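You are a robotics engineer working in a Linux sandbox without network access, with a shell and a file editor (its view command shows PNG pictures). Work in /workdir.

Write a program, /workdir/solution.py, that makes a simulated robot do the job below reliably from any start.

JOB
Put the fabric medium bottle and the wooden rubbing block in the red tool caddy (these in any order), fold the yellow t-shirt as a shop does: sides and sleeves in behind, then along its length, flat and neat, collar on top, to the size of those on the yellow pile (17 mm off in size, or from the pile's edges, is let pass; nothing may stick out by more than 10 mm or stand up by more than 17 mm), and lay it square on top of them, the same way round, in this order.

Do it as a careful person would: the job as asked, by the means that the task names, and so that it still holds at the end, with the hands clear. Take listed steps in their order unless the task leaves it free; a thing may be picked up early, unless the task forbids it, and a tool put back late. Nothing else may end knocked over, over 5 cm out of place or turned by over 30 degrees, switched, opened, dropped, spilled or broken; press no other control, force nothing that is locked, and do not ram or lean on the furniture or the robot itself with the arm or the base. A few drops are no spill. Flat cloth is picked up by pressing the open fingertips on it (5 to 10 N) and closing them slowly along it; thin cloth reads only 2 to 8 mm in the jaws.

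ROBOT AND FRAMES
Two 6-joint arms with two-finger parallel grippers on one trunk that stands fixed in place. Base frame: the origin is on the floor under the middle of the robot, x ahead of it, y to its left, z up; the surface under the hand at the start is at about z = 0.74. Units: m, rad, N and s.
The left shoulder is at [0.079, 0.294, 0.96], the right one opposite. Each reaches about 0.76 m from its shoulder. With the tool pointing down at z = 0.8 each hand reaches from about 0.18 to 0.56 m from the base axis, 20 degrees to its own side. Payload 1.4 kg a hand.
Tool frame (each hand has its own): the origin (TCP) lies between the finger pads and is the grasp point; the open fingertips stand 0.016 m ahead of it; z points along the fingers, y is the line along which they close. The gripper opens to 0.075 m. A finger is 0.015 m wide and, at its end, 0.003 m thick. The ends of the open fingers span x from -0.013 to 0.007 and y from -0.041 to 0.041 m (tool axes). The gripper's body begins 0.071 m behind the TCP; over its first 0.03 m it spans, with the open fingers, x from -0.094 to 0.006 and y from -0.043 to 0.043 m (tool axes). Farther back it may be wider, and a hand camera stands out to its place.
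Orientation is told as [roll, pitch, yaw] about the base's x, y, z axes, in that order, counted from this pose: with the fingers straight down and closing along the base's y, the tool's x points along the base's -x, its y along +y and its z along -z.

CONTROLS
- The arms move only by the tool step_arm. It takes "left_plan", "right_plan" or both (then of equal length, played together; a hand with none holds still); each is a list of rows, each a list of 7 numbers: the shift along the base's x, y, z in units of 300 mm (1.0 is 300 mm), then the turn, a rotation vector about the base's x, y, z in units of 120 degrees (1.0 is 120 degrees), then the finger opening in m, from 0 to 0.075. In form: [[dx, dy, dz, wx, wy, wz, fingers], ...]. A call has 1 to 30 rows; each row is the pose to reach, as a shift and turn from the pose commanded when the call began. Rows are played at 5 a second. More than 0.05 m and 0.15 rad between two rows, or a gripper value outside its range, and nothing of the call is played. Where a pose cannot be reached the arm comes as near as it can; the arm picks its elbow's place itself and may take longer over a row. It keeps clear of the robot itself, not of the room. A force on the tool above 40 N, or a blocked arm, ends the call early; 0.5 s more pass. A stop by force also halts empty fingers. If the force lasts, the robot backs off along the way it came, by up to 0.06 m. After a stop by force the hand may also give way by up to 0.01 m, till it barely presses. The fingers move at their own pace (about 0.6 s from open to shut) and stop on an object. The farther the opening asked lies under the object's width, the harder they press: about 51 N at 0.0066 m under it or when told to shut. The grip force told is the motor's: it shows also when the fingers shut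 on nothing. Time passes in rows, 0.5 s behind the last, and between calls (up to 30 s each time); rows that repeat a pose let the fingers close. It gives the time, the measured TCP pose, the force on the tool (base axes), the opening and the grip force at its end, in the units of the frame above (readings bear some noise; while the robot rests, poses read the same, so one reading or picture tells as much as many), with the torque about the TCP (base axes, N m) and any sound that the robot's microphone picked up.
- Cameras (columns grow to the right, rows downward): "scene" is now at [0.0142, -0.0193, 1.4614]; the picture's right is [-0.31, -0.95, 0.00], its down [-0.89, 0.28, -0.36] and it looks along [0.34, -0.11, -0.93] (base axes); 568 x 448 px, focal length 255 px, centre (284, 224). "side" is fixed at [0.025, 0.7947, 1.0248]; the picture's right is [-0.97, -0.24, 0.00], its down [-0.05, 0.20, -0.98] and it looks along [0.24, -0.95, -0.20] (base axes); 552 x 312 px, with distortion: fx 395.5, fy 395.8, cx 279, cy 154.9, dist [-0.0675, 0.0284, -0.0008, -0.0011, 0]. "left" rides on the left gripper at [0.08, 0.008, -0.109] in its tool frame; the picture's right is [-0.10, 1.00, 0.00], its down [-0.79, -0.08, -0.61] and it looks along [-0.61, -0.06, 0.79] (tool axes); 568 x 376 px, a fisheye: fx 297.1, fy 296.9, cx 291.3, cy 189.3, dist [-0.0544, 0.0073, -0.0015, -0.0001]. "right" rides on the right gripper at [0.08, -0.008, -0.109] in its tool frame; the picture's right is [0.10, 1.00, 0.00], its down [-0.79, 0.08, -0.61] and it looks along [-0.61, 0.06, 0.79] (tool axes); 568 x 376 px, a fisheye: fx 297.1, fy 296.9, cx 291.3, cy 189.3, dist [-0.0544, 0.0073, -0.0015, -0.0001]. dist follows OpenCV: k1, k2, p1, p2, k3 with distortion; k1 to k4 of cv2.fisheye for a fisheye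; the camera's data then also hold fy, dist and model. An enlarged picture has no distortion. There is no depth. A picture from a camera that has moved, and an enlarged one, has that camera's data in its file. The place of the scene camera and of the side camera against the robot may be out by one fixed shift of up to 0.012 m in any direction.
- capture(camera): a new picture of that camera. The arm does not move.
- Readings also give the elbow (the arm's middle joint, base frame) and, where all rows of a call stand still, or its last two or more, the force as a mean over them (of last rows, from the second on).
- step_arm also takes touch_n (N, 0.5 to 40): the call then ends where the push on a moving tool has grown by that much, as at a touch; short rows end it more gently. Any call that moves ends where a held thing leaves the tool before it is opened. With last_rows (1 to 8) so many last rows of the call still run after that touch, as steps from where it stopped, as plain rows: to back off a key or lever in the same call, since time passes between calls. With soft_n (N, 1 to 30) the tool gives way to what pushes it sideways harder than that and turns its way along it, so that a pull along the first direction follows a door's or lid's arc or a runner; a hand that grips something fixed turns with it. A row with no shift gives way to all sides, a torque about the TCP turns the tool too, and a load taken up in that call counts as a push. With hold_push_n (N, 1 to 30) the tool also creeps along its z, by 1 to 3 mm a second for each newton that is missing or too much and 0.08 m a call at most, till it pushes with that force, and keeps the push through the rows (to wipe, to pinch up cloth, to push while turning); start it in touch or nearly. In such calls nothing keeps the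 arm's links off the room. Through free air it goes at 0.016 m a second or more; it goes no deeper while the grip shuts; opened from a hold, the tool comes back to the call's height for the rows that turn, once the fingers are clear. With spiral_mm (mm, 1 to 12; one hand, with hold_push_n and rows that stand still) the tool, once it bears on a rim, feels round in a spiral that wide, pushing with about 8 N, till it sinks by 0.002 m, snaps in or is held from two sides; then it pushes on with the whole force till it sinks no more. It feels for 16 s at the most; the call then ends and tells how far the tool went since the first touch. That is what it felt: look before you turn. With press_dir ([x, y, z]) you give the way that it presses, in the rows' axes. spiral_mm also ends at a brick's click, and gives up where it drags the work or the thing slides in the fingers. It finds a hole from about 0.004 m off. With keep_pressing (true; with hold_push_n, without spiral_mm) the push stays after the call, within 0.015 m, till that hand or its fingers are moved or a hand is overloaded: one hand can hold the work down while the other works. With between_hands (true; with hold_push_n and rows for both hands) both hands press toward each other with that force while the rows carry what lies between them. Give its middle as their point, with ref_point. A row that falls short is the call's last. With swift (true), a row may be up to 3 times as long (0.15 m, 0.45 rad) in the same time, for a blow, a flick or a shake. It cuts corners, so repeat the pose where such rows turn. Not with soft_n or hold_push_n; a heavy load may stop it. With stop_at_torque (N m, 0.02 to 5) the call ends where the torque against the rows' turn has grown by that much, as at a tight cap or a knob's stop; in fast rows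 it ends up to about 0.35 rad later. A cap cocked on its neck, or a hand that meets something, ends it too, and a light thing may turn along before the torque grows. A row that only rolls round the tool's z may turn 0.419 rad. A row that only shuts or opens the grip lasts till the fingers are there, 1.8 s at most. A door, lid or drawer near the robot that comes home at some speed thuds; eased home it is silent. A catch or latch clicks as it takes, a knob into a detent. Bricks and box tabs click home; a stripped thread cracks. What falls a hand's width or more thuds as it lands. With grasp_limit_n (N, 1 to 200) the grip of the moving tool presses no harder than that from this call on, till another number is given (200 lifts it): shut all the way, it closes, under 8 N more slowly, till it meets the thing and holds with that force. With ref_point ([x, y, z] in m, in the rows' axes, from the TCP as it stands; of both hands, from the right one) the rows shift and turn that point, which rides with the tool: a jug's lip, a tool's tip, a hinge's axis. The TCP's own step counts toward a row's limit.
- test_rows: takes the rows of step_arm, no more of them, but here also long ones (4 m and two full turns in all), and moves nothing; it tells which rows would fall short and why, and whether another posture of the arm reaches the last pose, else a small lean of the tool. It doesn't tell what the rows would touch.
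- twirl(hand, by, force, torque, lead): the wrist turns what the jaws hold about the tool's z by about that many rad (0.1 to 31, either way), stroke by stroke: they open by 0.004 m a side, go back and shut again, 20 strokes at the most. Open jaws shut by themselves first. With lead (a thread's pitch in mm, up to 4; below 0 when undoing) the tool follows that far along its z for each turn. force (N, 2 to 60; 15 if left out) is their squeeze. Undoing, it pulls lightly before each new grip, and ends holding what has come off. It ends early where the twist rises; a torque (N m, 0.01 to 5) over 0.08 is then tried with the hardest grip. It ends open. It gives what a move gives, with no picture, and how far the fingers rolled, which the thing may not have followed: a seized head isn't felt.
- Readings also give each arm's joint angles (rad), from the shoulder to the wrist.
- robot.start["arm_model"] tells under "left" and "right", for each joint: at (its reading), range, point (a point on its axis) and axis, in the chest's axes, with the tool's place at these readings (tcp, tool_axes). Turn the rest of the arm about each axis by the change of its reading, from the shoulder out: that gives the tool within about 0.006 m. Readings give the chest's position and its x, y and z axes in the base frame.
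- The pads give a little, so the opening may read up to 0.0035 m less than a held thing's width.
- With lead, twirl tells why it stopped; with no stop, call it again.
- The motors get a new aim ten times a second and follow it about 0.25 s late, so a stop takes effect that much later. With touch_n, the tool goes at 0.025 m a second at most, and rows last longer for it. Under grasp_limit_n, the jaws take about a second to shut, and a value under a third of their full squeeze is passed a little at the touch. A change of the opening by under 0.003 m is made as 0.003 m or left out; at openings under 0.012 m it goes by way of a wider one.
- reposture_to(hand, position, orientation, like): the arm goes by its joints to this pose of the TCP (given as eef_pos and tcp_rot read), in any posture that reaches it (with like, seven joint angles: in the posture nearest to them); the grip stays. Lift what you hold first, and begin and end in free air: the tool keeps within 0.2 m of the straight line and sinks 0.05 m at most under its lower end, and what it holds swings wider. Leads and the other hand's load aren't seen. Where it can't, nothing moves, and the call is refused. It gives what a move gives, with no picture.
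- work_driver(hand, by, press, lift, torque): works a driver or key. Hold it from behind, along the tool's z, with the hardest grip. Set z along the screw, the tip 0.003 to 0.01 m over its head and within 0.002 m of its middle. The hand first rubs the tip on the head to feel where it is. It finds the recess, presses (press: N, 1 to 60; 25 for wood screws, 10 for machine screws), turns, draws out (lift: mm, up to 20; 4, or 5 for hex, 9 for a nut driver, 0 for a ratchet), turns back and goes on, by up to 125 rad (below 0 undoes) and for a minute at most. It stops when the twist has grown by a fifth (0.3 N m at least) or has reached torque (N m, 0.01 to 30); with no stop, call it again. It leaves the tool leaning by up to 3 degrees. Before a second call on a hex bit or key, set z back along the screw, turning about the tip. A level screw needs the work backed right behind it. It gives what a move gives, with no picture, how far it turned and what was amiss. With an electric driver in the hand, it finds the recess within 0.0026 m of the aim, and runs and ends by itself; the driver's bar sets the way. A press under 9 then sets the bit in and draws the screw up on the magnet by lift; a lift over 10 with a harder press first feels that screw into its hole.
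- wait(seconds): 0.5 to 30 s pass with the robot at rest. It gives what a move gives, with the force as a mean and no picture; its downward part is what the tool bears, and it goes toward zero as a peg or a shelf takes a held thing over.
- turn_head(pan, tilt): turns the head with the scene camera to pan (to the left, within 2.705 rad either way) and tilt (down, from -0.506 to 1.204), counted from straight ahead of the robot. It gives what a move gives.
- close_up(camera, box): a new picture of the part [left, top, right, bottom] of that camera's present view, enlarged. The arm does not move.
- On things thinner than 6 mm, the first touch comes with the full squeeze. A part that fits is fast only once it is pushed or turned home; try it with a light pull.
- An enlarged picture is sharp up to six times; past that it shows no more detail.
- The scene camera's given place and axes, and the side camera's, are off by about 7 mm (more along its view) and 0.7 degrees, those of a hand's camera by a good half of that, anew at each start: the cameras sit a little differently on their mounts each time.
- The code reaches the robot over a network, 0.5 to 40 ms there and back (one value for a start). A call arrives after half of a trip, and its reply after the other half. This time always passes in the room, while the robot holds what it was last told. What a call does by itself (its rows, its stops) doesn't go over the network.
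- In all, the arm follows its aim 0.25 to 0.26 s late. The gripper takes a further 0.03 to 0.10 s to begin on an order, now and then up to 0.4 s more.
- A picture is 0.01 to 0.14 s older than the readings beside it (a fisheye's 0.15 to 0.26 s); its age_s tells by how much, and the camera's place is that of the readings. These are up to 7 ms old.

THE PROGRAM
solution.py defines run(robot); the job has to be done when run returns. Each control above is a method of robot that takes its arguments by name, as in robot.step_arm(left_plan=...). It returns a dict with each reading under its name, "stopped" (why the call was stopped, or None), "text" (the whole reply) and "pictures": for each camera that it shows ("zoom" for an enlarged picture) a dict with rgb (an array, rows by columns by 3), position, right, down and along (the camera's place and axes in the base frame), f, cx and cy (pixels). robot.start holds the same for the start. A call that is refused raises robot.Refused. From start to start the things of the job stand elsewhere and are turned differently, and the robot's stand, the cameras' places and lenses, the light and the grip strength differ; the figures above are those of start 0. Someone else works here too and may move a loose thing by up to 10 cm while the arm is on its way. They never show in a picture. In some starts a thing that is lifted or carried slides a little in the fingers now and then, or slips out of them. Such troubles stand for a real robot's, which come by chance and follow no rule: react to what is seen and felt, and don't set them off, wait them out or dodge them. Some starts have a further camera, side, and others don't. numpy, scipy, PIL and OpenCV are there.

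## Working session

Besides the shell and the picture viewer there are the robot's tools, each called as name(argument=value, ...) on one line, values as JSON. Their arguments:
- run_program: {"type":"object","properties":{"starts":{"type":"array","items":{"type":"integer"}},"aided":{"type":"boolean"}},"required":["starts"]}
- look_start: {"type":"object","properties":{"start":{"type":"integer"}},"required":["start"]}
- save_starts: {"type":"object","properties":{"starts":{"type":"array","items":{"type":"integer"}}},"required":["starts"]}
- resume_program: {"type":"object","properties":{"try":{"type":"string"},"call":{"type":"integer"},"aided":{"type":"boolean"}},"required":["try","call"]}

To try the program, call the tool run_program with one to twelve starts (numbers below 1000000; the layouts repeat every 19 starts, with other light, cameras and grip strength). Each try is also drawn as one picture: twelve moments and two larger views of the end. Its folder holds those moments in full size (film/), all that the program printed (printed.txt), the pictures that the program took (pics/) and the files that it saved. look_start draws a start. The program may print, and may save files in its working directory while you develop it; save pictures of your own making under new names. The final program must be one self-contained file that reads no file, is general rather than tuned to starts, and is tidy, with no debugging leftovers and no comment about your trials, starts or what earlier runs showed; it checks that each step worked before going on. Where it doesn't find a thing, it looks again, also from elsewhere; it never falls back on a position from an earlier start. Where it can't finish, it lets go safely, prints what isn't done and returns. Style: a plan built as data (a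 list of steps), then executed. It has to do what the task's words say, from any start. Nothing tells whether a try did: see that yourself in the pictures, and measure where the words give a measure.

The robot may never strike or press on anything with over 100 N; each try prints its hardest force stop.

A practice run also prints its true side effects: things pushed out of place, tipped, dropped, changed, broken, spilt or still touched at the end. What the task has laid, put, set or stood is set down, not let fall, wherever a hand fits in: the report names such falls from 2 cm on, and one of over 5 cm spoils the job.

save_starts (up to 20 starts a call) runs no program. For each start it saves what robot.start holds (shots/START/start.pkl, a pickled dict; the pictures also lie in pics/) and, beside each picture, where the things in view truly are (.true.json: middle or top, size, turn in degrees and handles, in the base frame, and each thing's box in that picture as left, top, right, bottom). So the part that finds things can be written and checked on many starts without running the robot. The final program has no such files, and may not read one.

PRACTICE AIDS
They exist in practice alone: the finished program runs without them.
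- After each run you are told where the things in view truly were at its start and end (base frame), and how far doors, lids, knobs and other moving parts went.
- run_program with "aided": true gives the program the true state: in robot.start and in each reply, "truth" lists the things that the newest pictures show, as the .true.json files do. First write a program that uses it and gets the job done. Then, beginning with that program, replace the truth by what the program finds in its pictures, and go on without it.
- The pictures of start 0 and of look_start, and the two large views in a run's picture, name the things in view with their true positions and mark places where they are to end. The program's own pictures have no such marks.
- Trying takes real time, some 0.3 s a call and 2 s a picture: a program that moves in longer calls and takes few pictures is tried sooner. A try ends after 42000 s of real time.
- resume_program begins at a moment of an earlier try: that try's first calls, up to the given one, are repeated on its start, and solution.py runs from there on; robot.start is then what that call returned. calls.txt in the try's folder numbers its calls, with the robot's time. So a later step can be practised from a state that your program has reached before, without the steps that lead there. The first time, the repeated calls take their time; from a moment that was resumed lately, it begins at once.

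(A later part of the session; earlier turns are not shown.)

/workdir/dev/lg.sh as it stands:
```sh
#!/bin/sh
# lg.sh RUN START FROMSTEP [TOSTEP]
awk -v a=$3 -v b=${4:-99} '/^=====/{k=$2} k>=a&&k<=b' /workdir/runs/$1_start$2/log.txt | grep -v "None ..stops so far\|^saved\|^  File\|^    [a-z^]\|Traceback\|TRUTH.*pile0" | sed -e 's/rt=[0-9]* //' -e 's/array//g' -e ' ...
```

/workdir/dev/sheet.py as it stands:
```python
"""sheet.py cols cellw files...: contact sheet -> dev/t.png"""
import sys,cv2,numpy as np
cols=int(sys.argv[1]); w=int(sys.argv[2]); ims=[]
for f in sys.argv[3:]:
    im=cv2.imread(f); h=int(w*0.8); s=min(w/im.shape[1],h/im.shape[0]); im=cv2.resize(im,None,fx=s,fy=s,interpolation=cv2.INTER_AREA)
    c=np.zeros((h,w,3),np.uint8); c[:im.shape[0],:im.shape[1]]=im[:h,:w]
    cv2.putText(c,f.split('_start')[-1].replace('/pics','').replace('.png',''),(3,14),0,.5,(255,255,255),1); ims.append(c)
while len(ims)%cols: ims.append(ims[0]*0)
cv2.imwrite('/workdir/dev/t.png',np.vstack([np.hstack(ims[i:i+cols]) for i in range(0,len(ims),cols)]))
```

```bash
cd /workdir; W=330 dev/lg.sh 021 10 6 6 | grep -v "park\|look<" | cut -c1-200 | head -70; grep "^    !" runs/021_start0/log.txt | cut -c1-330 | tail -4;  W=330 dev/lg.sh 021 10 8 8 | grep -v "park\|look<" | cut -c1-200 | head -70
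```

```text
===== 6 draw the pile within reach of both hands
 > side_line (Frame(origin=([0.2404, 0.0241]), angle=np.float64(-7.614540429165608)), np.float64(0.002694777467917169))
 > side_line (Frame(origin=([ 0.225 , -0.1514]), angle=np.float64(-7.558402676052882)), np.float64(0.0013821677635039026))
 > measure_strip (Frame(origin=([ 0.6769, -0.1228]), angle=np.float64(-7.586471552609245)), np.float64(0.1760299011075409))
 > register (([ 0.0202, 0.0122, -0. , 0. , -0. , -0.0412]), 554)
 > see_pile Frame(origin=([ 0.3665, -0.5467]), angle=np.float64(-5.941409327634627))
#133 t=147.1 move<push_pile n=19 R p=[ 0.3592 -0.6418 0.8373] e=[-1 -3 2] lean=[-95 15 0] F=[-6.6, 4.5, -0.3] w=0.075 g=0.1
#134 sight<push_pile capture
 > register (([0.0072, 0.0165, 0.0043, 0.0279, 0.033 , 0.0156]), 456)
#136 t=148.8 move<push_pile n=4 R p=[ 0.3601 -0.6549 0.8084] e=[0 4 3] lean=[-96 15 0] F=[-1.2, 2.4, 2.2] w=0.075 g=0.0
#137 t=149.5 settle<push_pile n=1 R p=[ 0.3612 -0.659 0.8067] e=[2 2 2] lean=[-96 15 0] F=[-6.3, 6.9, -0.5] w=0.075 g=0.1
#138 t=150.8 push_pile<fetch_pile n=4 R p=[ 0.3579 -0.6598 0.7626] e=[-2 1 3] lean=[-96 14 0] F=[-0.4, 1.8, 2.8] w=0.075 g=0.0
#139 t=151.9 touch_down<push_pile n=3 R p=[ 0.3584 -0.6611 0.7566] e=[-1 0 6] lean=[-96 14 0] F=[-0.1, 0.7, 3.1] w=0.075 g=0.1
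#140 t=153.1 touch_down<push_pile n=3 R p=[ 0.3587 -0.6609 0.7509] e=[-1 0 6] lean=[-96 14 0] F=[0.9, 0.4, 5.2] w=0.075 g=0.1
#141 t=154.2 touch_down<push_pile n=3 R p=[ 0.3588 -0.6607 0.7502] e=[-1 0 6] lean=[-96 14 0] F=[-2.0, 1.7, 8.4] w=0.075 g=0.0
#142 t=155.3 push_pile<fetch_pile n=18 R p=[ 0.3621 -0.6522 0.7503] e=[0 0 6] lean=[-96 12 0] F=[4.0, -5.4, 2.4] w=0.075 g=0.1
 ! stopped in row 3 (right hand): the arm was blocked; the commanded pose is now the measured one ['the right forearm leant on something, up to 16 N', 'stopped in row 3 (right hand): the arm was block
#143 t=156.2 push_pile<fetch_pile n=1 R p=[ 0.358 -0.6485 0.7514] e=[0 0 0] lean=[-97 10 -1] F=[4.7, -4.8, -0.4] w=0.075 g=0.1
 ! stopped in row 1 (right hand): the arm was blocked (forearm on something outside); the commanded pose is now the measured one ['the right forearm leant on something, up to 45 N', 'hardest press of 
 ! None ['hardest press of base, trunk or arm so far: 31 N']
 > register (([ 0.0188, 0.0114, -0. , 0. , -0. , -0.0388]), 542)
 > see_pile Frame(origin=([ 0.3649, -0.5416]), angle=np.float64(-5.00620387871866))
#151 t=167.0 move<push_pile n=19 R p=[ 0.3577 -0.6364 0.836 ] e=[-1 -3 1] lean=[-94 15 0] F=[-5.5, 5.8, -0.7] w=0.075 g=0.0
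 ! None ['hardest press of base, trunk or arm so far: 31 N']
#152 sight<push_pile capture
 > register (([-0.0005, 0.0015, -0.0004, 0.0064, 0.0279, 0.0186]), 396)
#154 t=168.5 move<push_pile n=3 R p=[ 0.357 -0.6512 0.8058] e=[-2 2 1] lean=[-96 14 0] F=[-5.7, 6.7, 0.3] w=0.075 g=0.0
 ! None ['hardest press of base, trunk or arm so far: 31 N']
#155 t=169.8 push_pile<fetch_pile n=4 R p=[ 0.3572 -0.6526 0.7629] e=[-2 1 3] lean=[-95 14 0] F=[0.0, 1.0, 2.4] w=0.075 g=0.1
 ! None ['hardest press of base, trunk or arm so far: 31 N']
#156 t=171.0 touch_down<push_pile n=3 R p=[ 0.3583 -0.6535 0.7561] e=[0 0 6] lean=[-95 14 0] F=[-0.5, 1.0, 3.5] w=0.075 g=0.1
 ! None ['hardest press of base, trunk or arm so far: 31 N']
#157 t=172.1 touch_down<push_pile n=3 R p=[ 0.3575 -0.6532 0.7504] e=[-1 0 6] lean=[-96 14 0] F=[-2.0, 3.8, 4.1] w=0.075 g=0.2
 ! None ['hardest press of base, trunk or arm so far: 31 N']
#158 t=173.2 touch_down<push_pile n=3 R p=[ 0.3578 -0.6527 0.7495] e=[-1 1 6] lean=[-95 14 0] F=[-3.4, 3.9, 7.7] w=0.075 g=0.1
 ! None ['hardest press of base, trunk or arm so far: 31 N']
#159 t=174.5 push_pile<fetch_pile n=17 R p=[ 0.3632 -0.6349 0.7483] e=[0 0 6] lean=[-95 7 0] F=[5.6, -5.9, 2.0] w=0.075 g=0.0
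 ! stopped in row 4 (right hand): the arm was blocked (hand on something outside); the commanded pose is now the measured one ['the right forearm leant on something, up to 13 N', 'hardest press of bas
#160 t=175.4 push_pile<fetch_pile n=1 R p=[ 0.3588 -0.6289 0.7524] e=[0 0 0] lean=[-95 5 -3] F=[6.3, -4.5, -1.7] w=0.075 g=0.1
 ! stopped in row 1 (right hand): the arm was blocked (hand on something outside); the commanded pose is now the measured one ['the right forearm leant on something, up to 41 N', 'hardest press of bas
 ! None ['hardest press of base, trunk or arm so far: 34 N']
 > register (([ 0.0173, 0.0109, -0. , 0. , -0. , -0.037 ]), 544)
 > see_pile Frame(origin=([ 0.3624, -0.5248]), angle=np.float64(-4.227858150766602))
#168 t=186.7 move<push_pile n=19 R p=[ 0.3552 -0.6192 0.8365] e=[-1 -3 1] lean=[-93 9 0] F=[-6.1, 5.8, -0.3] w=0.075 g=0.0
 ! None ['hardest press of base, trunk or arm so far: 34 N']
#169 sight<push_pile capture
 > register (([-0.0005, -0.0008, 0.0035, -0.006 , 0.0168, 0.0277]), 378)
#171 t=188.2 move<push_pile n=3 R p=[ 0.3549 -0.6352 0.8071] e=[-1 1 2] lean=[-95 8 -1] F=[-4.4, 7.0, 0.1] w=0.075 g=0.1
 ! None ['hardest press of base, trunk or arm so far: 34 N']
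#172 t=189.5 push_pile<fetch_pile n=4 R p=[ 0.355 -0.6359 0.7633] e=[-1 1 3] lean=[-95 8 -1] F=[-0.3, 0.8, 2.6] w=0.075 g=0.0
 ! None ['hardest press of base, trunk or arm so far: 34 N']
#173 t=190.6 touch_down<push_pile n=3 R p=[ 0.3553 -0.6372 0.7568] e=[-1 0 6] lean=[-95 8 0] F=[-0.8, 1.7, 2.6] w=0.075 g=0.0
 ! None ['hardest press of base, trunk or arm so far: 34 N']
#174 t=191.8 touch_down<push_pile n=3 R p=[ 0.3558 -0.6365 0.7516] e=[0 0 6] lean=[-95 8 0] F=[-3.7, 4.8, 5.8] w=0.075 g=0.1
 ! None ['hardest press of base, trunk or arm so far: 34 N']
#175 t=192.9 touch_down<push_pile n=3 R p=[ 0.356 -0.6362 0.7512] e=[0 0 6] lean=[-95 8 0] F=[-2.7, 3.1, 6.2] w=0.075 g=0.1
 ! None ['hardest press of base, trunk or arm so far: 34 N']
#176 t=196.7 push_pile<fetch_pile n=16 R p=[ 0.3758 -0.4171 0.7481] e=[ 4 -20 6] lean=[-91 5 0] F=[1.1, -9.4, 6.4] w=0.0747 g=0.0
 ! None ['hardest press of base, trunk or arm so far: 34 N']
#177 t=197.4 push_pile<fetch_pile n=1 R p=[ 0.3735 -0.42 0.7581] e=[ 1 -3 4] lean=[-91 1 0] F=[0.2, 1.0, -2.7] w=0.075 g=0.0
 ! None ['hardest press of base, trunk or arm so far: 34 N']
 ! None ['hardest press of base, trunk or arm so far: 34 N']
 > register (([ 0.0092, 0.0088, 0. , -0. , -0. , -0.034 ]), 668)
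 > see_pile Frame(origin=([ 0.3593, -0.3218]), angle=np.float64(-0.32121596890641224))
offsets {'left': ([ 0.0114, 0.0071, -0.0034]), 'right': ([-0.0017, 0.0163, 0.0028])}
TRUTH (last seen) yellow t-shirt {'centre': [0.474, -0.089, 0.746], 'corners': [[0.238, -0.148, 0.746], [0.652, -0.203, 0.746], [0.674, -0.029, 0.755], [0.256, 0.021, 0.752]], 'top_z': 0.764, 'own_cor
TRUTH (last seen) pile {'centre': [0.362, -0.318, 0.771], 'yaw': -90.0, 'tilt': 0}
    ! None ['the right forearm leant on something, up to 8 N']
    ! stopped in row 4 (right hand): the arm was blocked; the commanded pose is now the measured one ['the right forearm leant on something, up to 21 N', 'stopped in row 4 (right hand): the arm was blocked; the commanded pose is now the measured one']
    ! None ['the right forearm leant on something, up to 5 N']
    ! stopped in row 3 (right hand): the arm was blocked; the commanded pose is now the measured one ['the right forearm leant on something, up to 14 N', 'stopped in row 3 (right hand): the arm was blocked; the commanded pose is now the measured one']
===== 8 slide the pile back to its place
#229 t=255.0 move<push_pile n=25 R p=[ 0.3541 -0.1885 0.8365] e=[-4 1 2] lean=[ 89 -11 1] F=[-0.3, 0.4, 0.9] w=0.075 g=0.1
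 ! None ['hardest press of base, trunk or arm so far: 34 N']
#231 t=256.2 move<push_pile n=3 R p=[ 0.3545 -0.2098 0.8068] e=[-3 0 2] lean=[ 89 -12 1] F=[-1.6, 0.2, 2.6] w=0.075 g=0.1
 ! None ['hardest press of base, trunk or arm so far: 34 N']
#232 t=257.5 push_pile<return_pile n=4 R p=[ 0.3547 -0.2138 0.773 ] e=[-3 -4 13] lean=[ 90 -14 0] F=[-5.4, 11.8, 28.9] w=0.0744 g=0.1
 ! None ['hardest press of base, trunk or arm so far: 34 N']
#233 t=258.6 touch_down<push_pile n=3 R p=[ 0.3612 -0.2097 0.7794] e=[3 0 6] lean=[ 90 -13 -1] F=[-0.2, 3.9, 4.3] w=0.075 g=0.1
 ! None ['hardest press of base, trunk or arm so far: 34 N']
#234 t=259.8 touch_down<push_pile n=3 R p=[ 0.3608 -0.2098 0.7785] e=[3 0 6] lean=[ 90 -13 -1] F=[-0.3, 3.7, 9.9] w=0.075 g=0.0
 ! None ['hardest press of base, trunk or arm so far: 34 N']
 ! None ['hardest press of base, trunk or arm so far: 34 N']
#240 t=272.2 move<push_pile n=24 R p=[ 0.3705 -0.1742 0.8359] e=[-4 3 1] lean=[ 81 -11 1] F=[-4.3, -2.3, 0.8] w=0.075 g=0.1
 ! None ['hardest press of base, trunk or arm so far: 34 N']
#242 t=273.4 move<push_pile n=3 R p=[ 0.3703 -0.196 0.8068] e=[-4 1 2] lean=[ 81 -12 1] F=[-0.8, -0.6, 1.4] w=0.075 g=0.1
 ! None ['hardest press of base, trunk or arm so far: 34 N']
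#243 t=274.1 settle<push_pile n=1 R p=[ 0.3757 -0.1958 0.8054] e=[-2 1 0] lean=[ 82 -12 0] F=[-6.2, -1.8, 0.9] w=0.075 g=0.1
 ! None ['hardest press of base, trunk or arm so far: 34 N']
#244 t=275.5 push_pile<return_pile n=4 R p=[ 0.3769 -0.2002 0.7733] e=[-1 -3 13] lean=[ 83 -14 -1] F=[-4.1, 9.2, 23.1] w=0.0747 g=0.0
 ! None ['hardest press of base, trunk or arm so far: 34 N']
#245 t=276.6 touch_down<push_pile n=3 R p=[ 0.3847 -0.1995 0.7767] e=[ 7 -2 6] lean=[ 82 -13 -2] F=[2.9, 5.8, 6.8] w=0.075 g=0.1
 ! None ['hardest press of base, trunk or arm so far: 34 N']
 ! None ['hardest press of base, trunk or arm so far: 34 N']
#251 t=288.5 move<push_pile n=23 R p=[ 0.3918 -0.1673 0.8358] e=[-4 2 1] lean=[ 70 -11 1] F=[-6.0, -3.4, -0.2] w=0.075 g=0.1
 ! None ['hardest press of base, trunk or arm so far: 34 N']
#253 t=289.6 move<push_pile n=3 R p=[ 0.3915 -0.1886 0.8072] e=[-4 1 2] lean=[ 70 -12 1] F=[-0.7, -0.3, 1.6] w=0.075 g=0.0
 ! None ['hardest press of base, trunk or arm so far: 34 N']
#254 t=290.4 settle<push_pile n=1 R p=[ 0.3965 -0.1891 0.806 ] e=[-2 2 1] lean=[ 71 -12 0] F=[-6.6, -1.6, 1.4] w=0.075 g=0.1
 ! None ['hardest press of base, trunk or arm so far: 34 N']
#255 t=292.1 push_pile<return_pile n=4 R p=[ 0.3999 -0.194 0.7714] e=[0 0 0] lean=[ 71 -14 -1] F=[5.6, 2.8, -2.7] w=0.075 g=0.0
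 ! stopped in row 4 (right hand): the force on the tool passed its limit at 52 N (the readings are from after the stop); the commanded pose is now the measured one ['hardest press of base, trunk or ar
#256 t=293.2 touch_down<push_pile n=3 R p=[ 0.3985 -0.1955 0.7685] e=[-1 -2 6] lean=[ 71 -14 -1] F=[0.5, -0.3, 4.0] w=0.075 g=0.1
 ! None ['hardest press of base, trunk or arm so far: 34 N']
#257 t=294.4 touch_down<push_pile n=3 R p=[ 0.3981 -0.1959 0.7603] e=[-2 -2 6] lean=[ 71 -14 -1] F=[-2.4, -0.2, 2.8] w=0.075 g=0.1
 ! None ['hardest press of base, trunk or arm so far: 34 N']
#258 t=295.5 touch_down<push_pile n=3 R p=[ 0.3981 -0.1961 0.7535] e=[-2 -2 6] lean=[ 71 -14 -1] F=[-3.4, -2.1, 4.5] w=0.075 g=0.0
 ! None ['hardest press of base, trunk or arm so far: 34 N']
#259 t=296.6 touch_down<push_pile n=3 R p=[ 0.3983 -0.1987 0.749 ] e=[-2 -5 6] lean=[ 72 -15 -2] F=[-3.3, -0.4, 7.0] w=0.075 g=0.2
 ! None ['hardest press of base, trunk or arm so far: 34 N']
#260 t=297.8 touch_down<push_pile n=3 R p=[ 0.3984 -0.1992 0.7487] e=[-2 -5 6] lean=[ 71 -15 -2] F=[-1.3, 1.2, 7.2] w=0.075 g=0.1
 ! None ['hardest press of base, trunk or arm so far: 34 N']
#261 t=301.7 push_pile<return_pile n=17 R p=[ 0.3638 -0.4593 0.7559] e=[ 4 -6 6] lean=[ 83 -14 -1] F=[1.3, 5.8, 11.0] w=0.0747 g=0.2
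 ! None ['hardest press of base, trunk or arm so far: 34 N']
#262 t=302.5 push_pile<return_pile n=1 R p=[ 0.3634 -0.4384 0.7619] e=[ 2 -5 0] lean=[ 85 -13 -1] F=[4.6, -1.4, -3.4] w=0.075 g=0.2
 ! None ['hardest press of base, trunk or arm so far: 34 N']
 ! None ['hardest press of base, trunk or arm so far: 34 N']
#268 t=315.2 move<push_pile n=25 R p=[ 0.3214 -0.3723 0.8346] e=[-6 3 0] lean=[ 86 -11 1] F=[-0.4, 0.4, 2.4] w=0.075 g=0.1
 ! None ['hardest press of base, trunk or arm so far: 34 N']
#270 t=316.4 move<push_pile n=3 R p=[ 0.3246 -0.394 0.8053] e=[-3 2 0] lean=[ 86 -11 0] F=[-1.2, -0.2, 2.5] w=0.075 g=0.0
 ! None ['hardest press of base, trunk or arm so far: 34 N']
#271 t=317.7 push_pile<return_pile n=4 R p=[ 0.3243 -0.3938 0.7611] e=[-3 2 1] lean=[ 87 -11 1] F=[-0.6, 0.9, 2.7] w=0.075 g=0.1
 ! None ['hardest press of base, trunk or arm so far: 34 N']
#272 t=318.8 touch_down<push_pile n=3 R p=[ 0.3261 -0.3945 0.7544] e=[-1 1 6] lean=[ 87 -11 0] F=[-1.6, 0.7, 2.1] w=0.075 g=0.0
 ! None ['hardest press of base, trunk or arm so far: 34 N']
#273 t=320.0 touch_down<push_pile n=3 R p=[ 0.3264 -0.3946 0.7478] e=[-1 1 6] lean=[ 87 -11 0] F=[0.4, -0.1, 3.1] w=0.075 g=0.2
 ! None ['hardest press of base, trunk or arm so far: 34 N']
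#274 t=321.1 touch_down<push_pile n=3 R p=[ 0.3261 -0.3947 0.7418] e=[-1 1 6] lean=[ 87 -11 0] F=[-0.9, 0.9, 2.6] w=0.075 g=0.1
 ! None ['hardest press of base, trunk or arm so far: 34 N']
#275 t=322.2 touch_down<push_pile n=3 R p=[ 0.3255 -0.3952 0.7377] e=[-2 0 6] lean=[ 87 -12 1] F=[-4.6, 5.2, 15.9] w=0.0747 g=0.0
 ! None ['hardest press of base, trunk or arm so far: 34 N']
#276 t=323.4 touch_down<push_pile n=3 R p=[ 0.3255 -0.3951 0.7392] e=[-2 1 6] lean=[ 87 -12 1] F=[0.8, 3.3, 0.8] w=0.075 g=0.2
 ! None ['hardest press of base, trunk or arm so far: 34 N']
#277 t=324.5 touch_down<push_pile n=3 R p=[ 0.3251 -0.3955 0.7376] e=[-2 0 6] lean=[ 87 -12 1] F=[-4.9, 5.8, 17.2] w=0.0747 g=0.1
 ! None ['hardest press of base, trunk or arm so far: 34 N']
 ! None ['hardest press of base, trunk or arm so far: 34 N']
 ~~~~~~^^^^^^^^^^^
main.Trouble: the pile is not back in its place

#282 t=332.3 grip n=1 L p=[0.3787 0.4182 1.117 ] e=[-1 -2 -3] lean=[15 60 0] F=[-0.2, -0.3, -0.3] w=0.0297 g=0.0
#282 t=332.3 grip n=1 R p=[ 0.4198 -0.4192 1.2782] e=[ 0 1 -2] lean=[-15 80 0] F=[-1.4, -0.1, -4.1] w=0.03 g=0.1
```

```bash
cd /workdir
for s in 10 14 9; do echo --- $s; W=330 dev/lg.sh 021 $s 7 7 | grep -v "park\|look<\|hardest press\|touch_down\|sight<" | cut -c1-260 | head -42; done
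```

```text
--- 10
===== 7 fold the shirt along its length and lay it on the pile
 > side_line (Frame(origin=([0.2443, 0.0235]), angle=np.float64(-7.589677581167368)), np.float64(0.002640627128836725))
 > side_line (Frame(origin=([ 0.2211, -0.1508]), angle=np.float64(-7.601990931335895)), np.float64(0.0014162293188775845))
 > measure_strip (Frame(origin=([ 0.677 , -0.1229]), angle=np.float64(-7.5958342562516314)), np.float64(0.17586923996406964))
#186 t=209.7 move<home_in n=21 L p=[ 0.2558 -0.2601 0.8411] e=[-4 1 -1] lean=[-98 37 0] F=[-1.2, 1.6, 2.6] w=0.06 g=0.1
#186 t=209.7 move<home_in n=21 R p=[ 0.2578 -0.3789 0.8434] e=[-1 2 1] lean=[72 33 4] F=[-1.8, 2.1, 0.5] w=0.06 g=0.0
 > register (([-0.0052, 0.0076, -0.0042, 0.0487, 0.0499, -0.0103]), 408)
 > register (([-0.0019, 0.0083, -0.0072, -0.0341, 0.0283, 0.0075]), 350)
#190 t=213.1 move<home_in n=9 L p=[ 0.4416 -0.0364 0.8087] e=[-4 5 -1] lean=[-97 36 -1] F=[-0.3, 0.2, 2.4] w=0.045 g=0.1
#190 t=213.1 move<home_in n=9 R p=[ 0.4288 -0.1405 0.809 ] e=[-4 0 -1] lean=[77 32 1] F=[-6.3, -1.2, 1.3] w=0.045 g=0.1
 > register (([-0.012 , -0. , 0.0037, 0.0807, 0.0429, 0.0257]), 1000)
 > register (([ 0.0011, 0.0014, -0.0064, -0.0984, 0.0914, -0.139 ]), 534)
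#194 t=215.3 move<home_in n=2 L p=[ 0.4471 -0.0432 0.8096] e=[-3 4 -2] lean=[-98 36 0] F=[-1.1, 0.4, 2.4] w=0.045 g=0.1
#194 t=215.3 move<home_in n=2 R p=[ 0.4372 -0.1403 0.812 ] e=[1 1 1] lean=[77 32 0] F=[-6.0, -0.5, -0.1] w=0.045 g=0.1
 > register (([0.0013, 0.001 , 0.0026, 0.0798, 0.0188, 0.0343]), 1220)
 > register (([-0.0116, 0.0061, -0.0063, -0.0955, 0.0583, -0.1726]), 590)
#198 t=217.5 move<home_in n=2 L p=[ 0.4444 -0.0416 0.8076] e=[-4 4 -4] lean=[-98 36 -1] F=[3.1, -2.9, 0.2] w=0.045 g=0.1
#198 t=217.5 move<home_in n=2 R p=[ 0.4323 -0.1419 0.8097] e=[1 0 1] lean=[77 32 0] F=[-7.0, -0.3, 0.0] w=0.045 g=0.0
 > register (([-0.0033, 0.0026, -0.0024, 0.0926, 0.0314, 0.035 ]), 1154)
 > register (([-0.0035, -0.0008, 0.0021, -0.1171, 0.0491, -0.1743]), 604)
#201 t=220.0 pinch<fold_onto_pile n=3 L p=[ 0.444 -0.0434 0.7624] e=[-6 2 -2] lean=[-98 37 2] F=[0.3, 0.3, 2.5] w=0.045 g=0.1
#201 t=220.0 pinch<fold_onto_pile n=3 R p=[ 0.4269 -0.1415 0.7605] e=[-5 -1 1] lean=[78 31 0] F=[0.1, 0.1, 2.4] w=0.045 g=0.0
held {'left': ([-0.2356, 0.0427]), 'right': ([-0.2425, -0.0467])} {'left': ([-0.0026, 0.0106, -0.005 ]), 'right': ([-0.0156, 0.0229, -0.0029])} {'left': ([ 0.0062, 0.0147, -0.0076]), 'right': ([-0.0036, 0.0246, -0.0045])} {'left': ([-0.0038, 0.0011, -0.0009]),
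#206 t=226.3 grip<pinch n=1 L p=[ 0.4491 -0.0494 0.7496] e=[-1 -4 6] lean=[-98 38 4] F=[-5.0, 4.2, 8.2] w=0.0051 g=38.6
#206 t=226.3 grip<pinch n=1 R p=[ 0.4305 -0.1371 0.7489] e=[-1 3 6] lean=[78 33 -1] F=[-0.4, -1.4, 7.9] w=0.0024 g=50.6
HOOK lifted
#208 t=229.2 move<carry_cloth n=11 L p=[ 0.4492 -0.0486 1.0121] e=[ 0 1 -5] lean=[-97 42 9] F=[11.1, -5.3, 4.2] w=0.0051 g=38.9
#208 t=229.2 move<carry_cloth n=11 R p=[ 0.432 -0.1364 1.0201] e=[1 1 3] lean=[78 33 -2] F=[-6.8, -0.9, -5.3] w=0.0024 g=51.2
#209 fold_onto_pile capture
TRUTH lifted yellow t-shirt {'centre': [0.452, -0.099, 0.911], 'corners': [[0.393, -0.171, 0.827], [0.495, -0.213, 0.828], [0.507, -0.025, 0.805], [0.409, -0.009, 0.827]], 'top_z': 1.031, 'own_corners': [[0.44, -0.044, 0.814], [0.423, -0.168, 0.812], [0.431, -
TRUTH lifted pile {'centre': [0.362, -0.318, 0.771], 'yaw': -90.0, 'tilt': 0}
#212 t=235.7 move<carry_cloth n=18 L p=[ 0.4864 -0.2758 0.9899] e=[-1 2 -4] lean=[-86 78 21] F=[-8.4, 9.4, -0.8] w=0.0048 g=37.0
#212 t=235.7 move<carry_cloth n=18 R p=[ 0.4777 -0.3732 0.9943] e=[0 1 3] lean=[ 78 32 -11] F=[-8.5, 3.2, -4.8] w=0.0021 g=50.5
HOOK laid
#213 t=240.0 move<carry_cloth n=18 L p=[ 0.2622 -0.277 0.8089] e=[2 0 0] lean=[-97 39 1] F=[4.1, -6.3, 1.9] w=0.0048 g=36.5
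#213 t=240.0 move<carry_cloth n=18 R p=[ 0.247 -0.3734 0.8079] e=[-3 0 1] lean=[73 30 3] F=[3.1, -4.1, -1.5] w=0.0021 g=51.2
#214 fold_onto_pile capture
TRUTH laid yellow t-shirt {'centre': [0.35, -0.329, 0.796], 'corners': [[0.244, -0.39, 0.799], [0.434, -0.448, 0.769], [0.476, -0.26, 0.795], [0.266, -0.235, 0.794]], 'top_z': 0.827, 'own_corners': [[0.413, -0.287, 0.797], [0.412, -0.415, 0.786], [0.426, -0.33
TRUTH laid pile {'centre': [0.362, -0.318, 0.771], 'yaw': -90.0, 'tilt': 0}
#217 t=241.4 move<let_go n=1 L p=[ 0.2522 -0.2764 0.8056] e=[ 0 0 -3] lean=[-98 39 0] F=[6.5, -12.7, -0.8] w=0.024 g=0.2
#217 t=241.4 move<let_go n=1 R p=[ 0.2411 -0.3716 0.8087] e=[0 2 2] lean=[72 29 3] F=[2.1, -3.3, -0.4] w=0.0243 g=0.0
#219 t=242.3 move<let_go n=2 L p=[ 0.2419 -0.2787 0.8343] e=[-2 -2 -5] lean=[-98 40 0] F=[0.4, -0.1, -2.8] w=0.0237 g=0.2
--- 14
===== 7 fold the shirt along its length and lay it on the pile
 > side_line (Frame(origin=([0.2595, 0.0239]), angle=np.float64(-7.2106522341428985)), np.float64(0.001326482499769739))
 > side_line (Frame(origin=([ 0.2372, -0.1417]), angle=np.float64(-20.506635084096825)), np.float64(0.07413853037469818))
 > measure_strip (Frame(origin=([ 0.6783, -0.165 ]), angle=np.float64(-13.858643659119862)), np.float64(0.21936091544751568))
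#142 t=174.1 move<home_in n=21 L p=[ 0.475 -0.2068 0.845 ] e=[-3 2 3] lean=[-98 47 12] F=[-5.4, 3.7, 2.7] w=0.0601 g=0.1
#142 t=174.1 move<home_in n=21 R p=[ 0.394 -0.2788 0.8434] e=[-2 3 1] lean=[77 37 1] F=[-2.4, 0.7, 2.6] w=0.0595 g=0.1
 > register (([-0.0081, 0.0012, 0.0065, -0.0207, 0.0187, 0.0025]), 226)
 > register (([ 0.0156, -0.0126, -0.0012, -0.0497, -0.01 , -0.0393]), 380)
#146 t=176.9 move<home_in n=5 L p=[ 0.4519 -0.0622 0.809 ] e=[-4 2 -1] lean=[-99 32 -1] F=[4.2, -3.5, -0.1] w=0.045 g=0.0
#146 t=176.9 move<home_in n=5 R p=[ 0.4304 -0.15 0.8096] e=[-4 1 0] lean=[77 32 1] F=[-5.5, 0.0, 0.2] w=0.0446 g=0.1
 > register (([-0.0054, 0.0053, 0.0047, -0.0046, -0.0731, -0.0198]), 944)
 > register (([ 0.0127, -0.0134, 0.0019, -0.0367, -0.0208, 0.0354]), 618)
#150 t=179.5 move<home_in n=3 L p=[ 0.4593 -0.0634 0.8149] e=[-1 2 4] lean=[-99 32 0] F=[-0.1, 0.4, 2.3] w=0.045 g=0.1
#150 t=179.5 move<home_in n=3 R p=[ 0.4345 -0.1527 0.8105] e=[-4 0 0] lean=[77 32 1] F=[0.9, 0.1, 2.6] w=0.0446 g=0.1
 > register (([ 0.0003, 0.001 , 0.0019, -0.0015, -0.0811, -0.021 ]), 892)
 > register (([-0.0087, -0.001 , -0.0016, -0.0298, -0.0484, -0.0306]), 620)
#154 t=181.9 move<home_in n=2 L p=[ 0.4517 -0.0572 0.8016] e=[-5 9 -5] lean=[-98 33 -1] F=[8.0, -6.3, -2.4] w=0.045 g=0.1
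#154 t=181.9 move<home_in n=2 R p=[ 0.438 -0.1511 0.8117] e=[0 0 2] lean=[77 32 0] F=[-6.0, 0.0, 0.5] w=0.0446 g=0.0
 > register (([-0.0016, 0.0039, -0.0003, 0.0217, -0.0724, -0.015 ]), 1198)
 > register (([ 0.001 , -0.003 , 0.0035, -0.0389, -0.035 , -0.0194]), 628)
#157 t=184.5 pinch<fold_onto_pile n=3 L p=[ 0.463 -0.0722 0.7671] e=[2 0 3] lean=[-98 32 -2] F=[-9.1, 5.2, 1.5] w=0.045 g=0.1
#157 t=184.5 pinch<fold_onto_pile n=3 R p=[ 0.4302 -0.1536 0.7593] e=[-5 -3 1] lean=[78 31 3] F=[0.7, -0.8, 3.3] w=0.0446 g=0.0
held {'left': ([-0.2308, 0.0358]), 'right': ([-0.2393, -0.042 ])} {'left': ([0.0039, 0.0061, 0.0065]), 'right': ([0.0041, 0.002 , 0.0037])} {'left': ([ 0.0025, -0.003 , 0.0074]), 'right': ([0.0146, 0.0069, 0.0025])} {'left': ([-0.0025, 0.0016, 0.003 ]), 'right
#162 t=194.7 grip<pinch n=1 L p=[ 0.4628 -0.0749 0.7478] e=[ 2 -3 6] lean=[-98 33 -2] F=[-8.7, 8.1, 8.5] w=0.0059 g=7.3
#162 t=194.7 grip<pinch n=1 R p=[ 0.4359 -0.1484 0.7481] e=[1 2 6] lean=[78 33 2] F=[-4.6, -1.2, 7.9] w=0.0053 g=38.0
HOOK lifted
#164 t=197.9 move<carry_cloth n=12 L p=[ 0.4621 -0.0726 1.0087] e=[-1 2 -7] lean=[-93 45 6] F=[8.2, -4.6, 2.3] w=0.0028 g=57.2
#164 t=197.9 move<carry_cloth n=12 R p=[ 0.4357 -0.1475 1.0189] e=[0 1 3] lean=[79 32 1] F=[-7.0, -1.5, -4.6] w=0.0053 g=37.8
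#165 fold_onto_pile capture
TRUTH lifted yellow t-shirt {'centre': [0.443, -0.111, 0.917], 'corners': [[0.367, -0.175, 0.858], [0.482, -0.198, 0.832], [0.499, -0.043, 0.814], [0.455, -0.016, 0.988]], 'top_z': 1.031, 'own_corners': [[0.449, -0.049, 0.787], [0.436, -0.142, 0.839], [0.425, 
TRUTH lifted pile {'centre': [0.497, -0.329, 0.771], 'yaw': -136.0, 'tilt': 0}
#167 move<carry_cloth TEST left hand would fall short: row 9, 10, 11, 12, 13, 14, 15, 16, 17, 18, 19, 20, 21, 22, 23 (row 9: the arm is stretched; short by 0.042 m and 0.803 rad; another posture of the arm reaches the last pose)
#168 move<carry_cloth TEST left hand would fall short: row 9, 10, 11, 12, 13, 14, 15, 16, 17, 18, 19, 20, 21, 22, 23 (row 9: the arm is stretched; short by 0.043 m and 0.785 rad; another posture of the arm reaches the last pose)
#169 move<carry_cloth TEST left hand would fall short: row 9, 10, 11, 12, 13, 14, 15, 16, 17, 18, 19, 20, 21, 22, 23 (row 9: the arm is stretched; short by 0.042 m and 0.803 rad; another posture of the arm reaches the last pose)
 ~~~~~~^^^^^^^^^^^
 ~~~~~~~~~~~^^^^^^^^^^^^^^^^^^
 ~~~~~~~~~~~~~^^^^^^^^^^^^
main.Trouble: an arm finds no clear way

#170 t=220.0 grip n=1 L p=[ 0.46 -0.0821 1.0126] e=[-1 2 -4] lean=[-92 46 6] F=[-5.6, 3.4, -3.7] w=0.0298 g=0.1
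#170 t=220.0 grip n=1 R p=[ 0.445 -0.1431 1.0176] e=[-1 0 3] lean=[78 32 2] F=[-7.2, -1.4, -4.0] w=0.0301 g=0.1
#175 look close_up
--- 9
===== 7 fold the shirt along its length and lay it on the pile
 > side_line (Frame(origin=([0.2566, 0.0181]), angle=np.float64(-5.89175375537835)), np.float64(0.002654081739911971))
 > side_line (Frame(origin=([ 0.238 , -0.1559]), angle=np.float64(-20.103041526837277)), np.float64(0.06283562437152701))
 > measure_strip (Frame(origin=([ 0.6816, -0.1692]), angle=np.float64(-12.997397641107813)), np.float64(0.23084682822666866))
#135 t=164.4 move<home_in n=20 L p=[ 0.4093 -0.1994 0.8435] e=[-1 4 1] lean=[-98 43 3] F=[-0.3, 0.6, 3.3] w=0.0604 g=0.0
#135 t=164.4 move<home_in n=20 R p=[ 0.3525 -0.2964 0.8432] e=[-3 3 1] lean=[77 36 1] F=[-4.5, 2.0, 0.2] w=0.06 g=0.1
 > register (([ 0.0021, 0.0032, 0.0021, 0.042 , 0.0102, -0.0759]), 370)
 > register (([ 0.0136, 0.0046, -0.0012, -0.0154, -0.0543, 0.0113]), 408)
#139 t=167.3 move<home_in n=6 L p=[ 0.4547 -0.0711 0.8103] e=[-3 0 0] lean=[-99 39 -1] F=[-8.8, 5.6, 0.7] w=0.0454 g=0.0
#139 t=167.3 move<home_in n=6 R p=[ 0.4335 -0.1571 0.8111] e=[-4 2 1] lean=[78 32 1] F=[-6.6, -0.3, 1.2] w=0.045 g=0.2
 > register (([-0.0185, -0.0174, -0.0051, 0.0234, -0.01 , -0.0134]), 604)
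 > register (([ 0.0095, 0.0105, -0.0001, -0.0459, -0.0738, 0.0178]), 754)
#143 t=169.9 move<home_in n=3 L p=[ 0.4557 -0.0658 0.808 ] e=[-5 6 -2] lean=[-98 37 -1] F=[1.1, -1.3, 1.3] w=0.0454 g=0.1
#143 t=169.9 move<home_in n=3 R p=[ 0.4399 -0.1634 0.8079] e=[-2 -2 -1] lean=[77 32 1] F=[-6.7, -1.4, 1.7] w=0.045 g=0.1
 > register (([ 0.0043, -0.0045, 0.0066, 0.0381, -0.0498, -0.0085]), 838)
 > register (([ 0.0014, 0.001 , -0.0019, -0.0425, -0.0787, 0.0093]), 658)
#147 t=172.1 move<home_in n=2 L p=[ 0.4604 -0.0746 0.815 ] e=[-3 3 3] lean=[-99 38 0] F=[0.1, -0.7, 3.0] w=0.0454 g=0.1
#147 t=172.1 move<home_in n=2 R p=[ 0.4382 -0.1582 0.8118] e=[-1 -2 1] lean=[77 32 0] F=[-5.9, -1.4, 0.6] w=0.045 g=0.0
 > register (([-0.0025, 0.001 , -0.0034, 0.041 , -0.0471, -0.0163]), 842)
 > register (([-0.0007, 0.0002, 0.0009, -0.0442, -0.0771, 0.0148]), 728)
#150 t=174.6 pinch<fold_onto_pile n=3 L p=[ 0.4599 -0.0719 0.7565] e=[-1 2 0] lean=[-98 37 -2] F=[-8.1, 4.2, 2.4] w=0.0454 g=0.1
#150 t=174.6 pinch<fold_onto_pile n=3 R p=[ 0.4369 -0.1587 0.7588] e=[-2 -1 0] lean=[78 31 4] F=[-6.4, -0.5, 2.1] w=0.045 g=0.0
held {'left': ([-0.2328, 0.037 ]), 'right': ([-0.2383, -0.0395])} {'left': ([ 0.0029, -0.0015, -0.0028]), 'right': ([-0.0034, 0.0109, 0.0038])} {'left': ([ 0.0217, 0.0225, -0.0006]), 'right': ([-0. , 0.0038, 0.0075])} {'left': ([-0.0006, 0.0038, 0.0015]), 'rig
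#154 t=183.6 grip<pinch n=1 L p=[ 0.4631 -0.0808 0.7491] e=[ 3 -7 6] lean=[-98 40 -1] F=[1.6, -0.4, 8.0] w=0.0062 g=11.2
#154 t=183.6 grip<pinch n=1 R p=[ 0.4405 -0.1541 0.748 ] e=[2 3 6] lean=[78 33 4] F=[0.0, -0.4, 8.3] w=0.0032 g=57.8
HOOK lifted
#156 t=186.6 move<carry_cloth n=11 L p=[ 0.4646 -0.0809 1.0108] e=[ 1 0 -6] lean=[-98 47 10] F=[8.8, -5.5, 2.0] w=0.006 g=9.9
#156 t=186.6 move<carry_cloth n=11 R p=[ 0.4415 -0.1527 1.0202] e=[1 1 4] lean=[78 33 3] F=[-8.3, -1.2, -4.9] w=0.0032 g=58.4
#157 fold_onto_pile capture
TRUTH lifted yellow t-shirt {'centre': [0.459, -0.111, 0.912], 'corners': [[0.371, -0.175, 0.867], [0.506, -0.203, 0.813], [0.519, -0.027, 0.816], [0.431, -0.033, 0.846]], 'top_z': 1.03, 'own_corners': [[0.461, -0.064, 0.817], [0.414, -0.193, 0.84], [0.448, -0
TRUTH lifted pile {'centre': [0.479, -0.319, 0.771], 'yaw': -124.0, 'tilt': 0}
#159 move<carry_cloth TEST left hand would fall short: row 10, 11, 12, 13, 14, 15, 16, 17, 18, 19, 20 (row 10: the arm is stretched; short by 0.025 m and 0.942 rad; no clear posture reaches the last pose from here; it does with the tool turned by [-0.017, -0.1
#160 move<carry_cloth TEST left hand would fall short: row 10, 11, 12, 13, 14, 15, 16, 17, 18, 19, 20 (row 10: the arm is stretched; short by 0.025 m and 0.942 rad; no clear posture reaches the last pose from here; it does with the tool turned by [-0.017, -0.1
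#161 move<carry_cloth TEST left hand would fall short: row 10, 11, 12, 13, 14, 15, 16, 17, 18, 19, 20 (row 10: the arm is stretched; short by 0.025 m and 0.942 rad; no clear posture reaches the last pose from here; it does with the tool turned by [0.017, -0.15
 ~~~~~~^^^^^^^^^^^
 ~~~~~~~~~~~^^^^^^^^^^^^^^^^^^
 ~~~~~~~~~~~~~^^^^^^^^^^^^
main.Trouble: an arm finds no clear way

#162 t=203.0 grip n=1 L p=[ 0.4823 -0.0564 1.0126] e=[ 0 0 -7] lean=[-98 47 10] F=[10.3, -5.8, 4.0] w=0.0298 g=0.0
#162 t=203.0 grip n=1 R p=[ 0.4411 -0.1605 1.0224] e=[-3 1 3] lean=[78 32 4] F=[7.0, 0.3, 3.5] w=0.0304 g=0.1
#167 look close_up
```

```bash
cd /workdir; R=runs/021_start; python3 dev/sheet.py 3 520 ${R}10/pics/238_side.png ${R}10/pics/244_side.png ${R}10/pics/256_side.png ${R}10/pics/245_zoom.png ${R}10/pics/255_zoom.png ${R}10/pics/281_zoom.png ${R}10/pics/150_zoom.png ${R}14/pics/126_zoom.png ${R}17/pics/128_zoom.png
```

```text
(no output)
```

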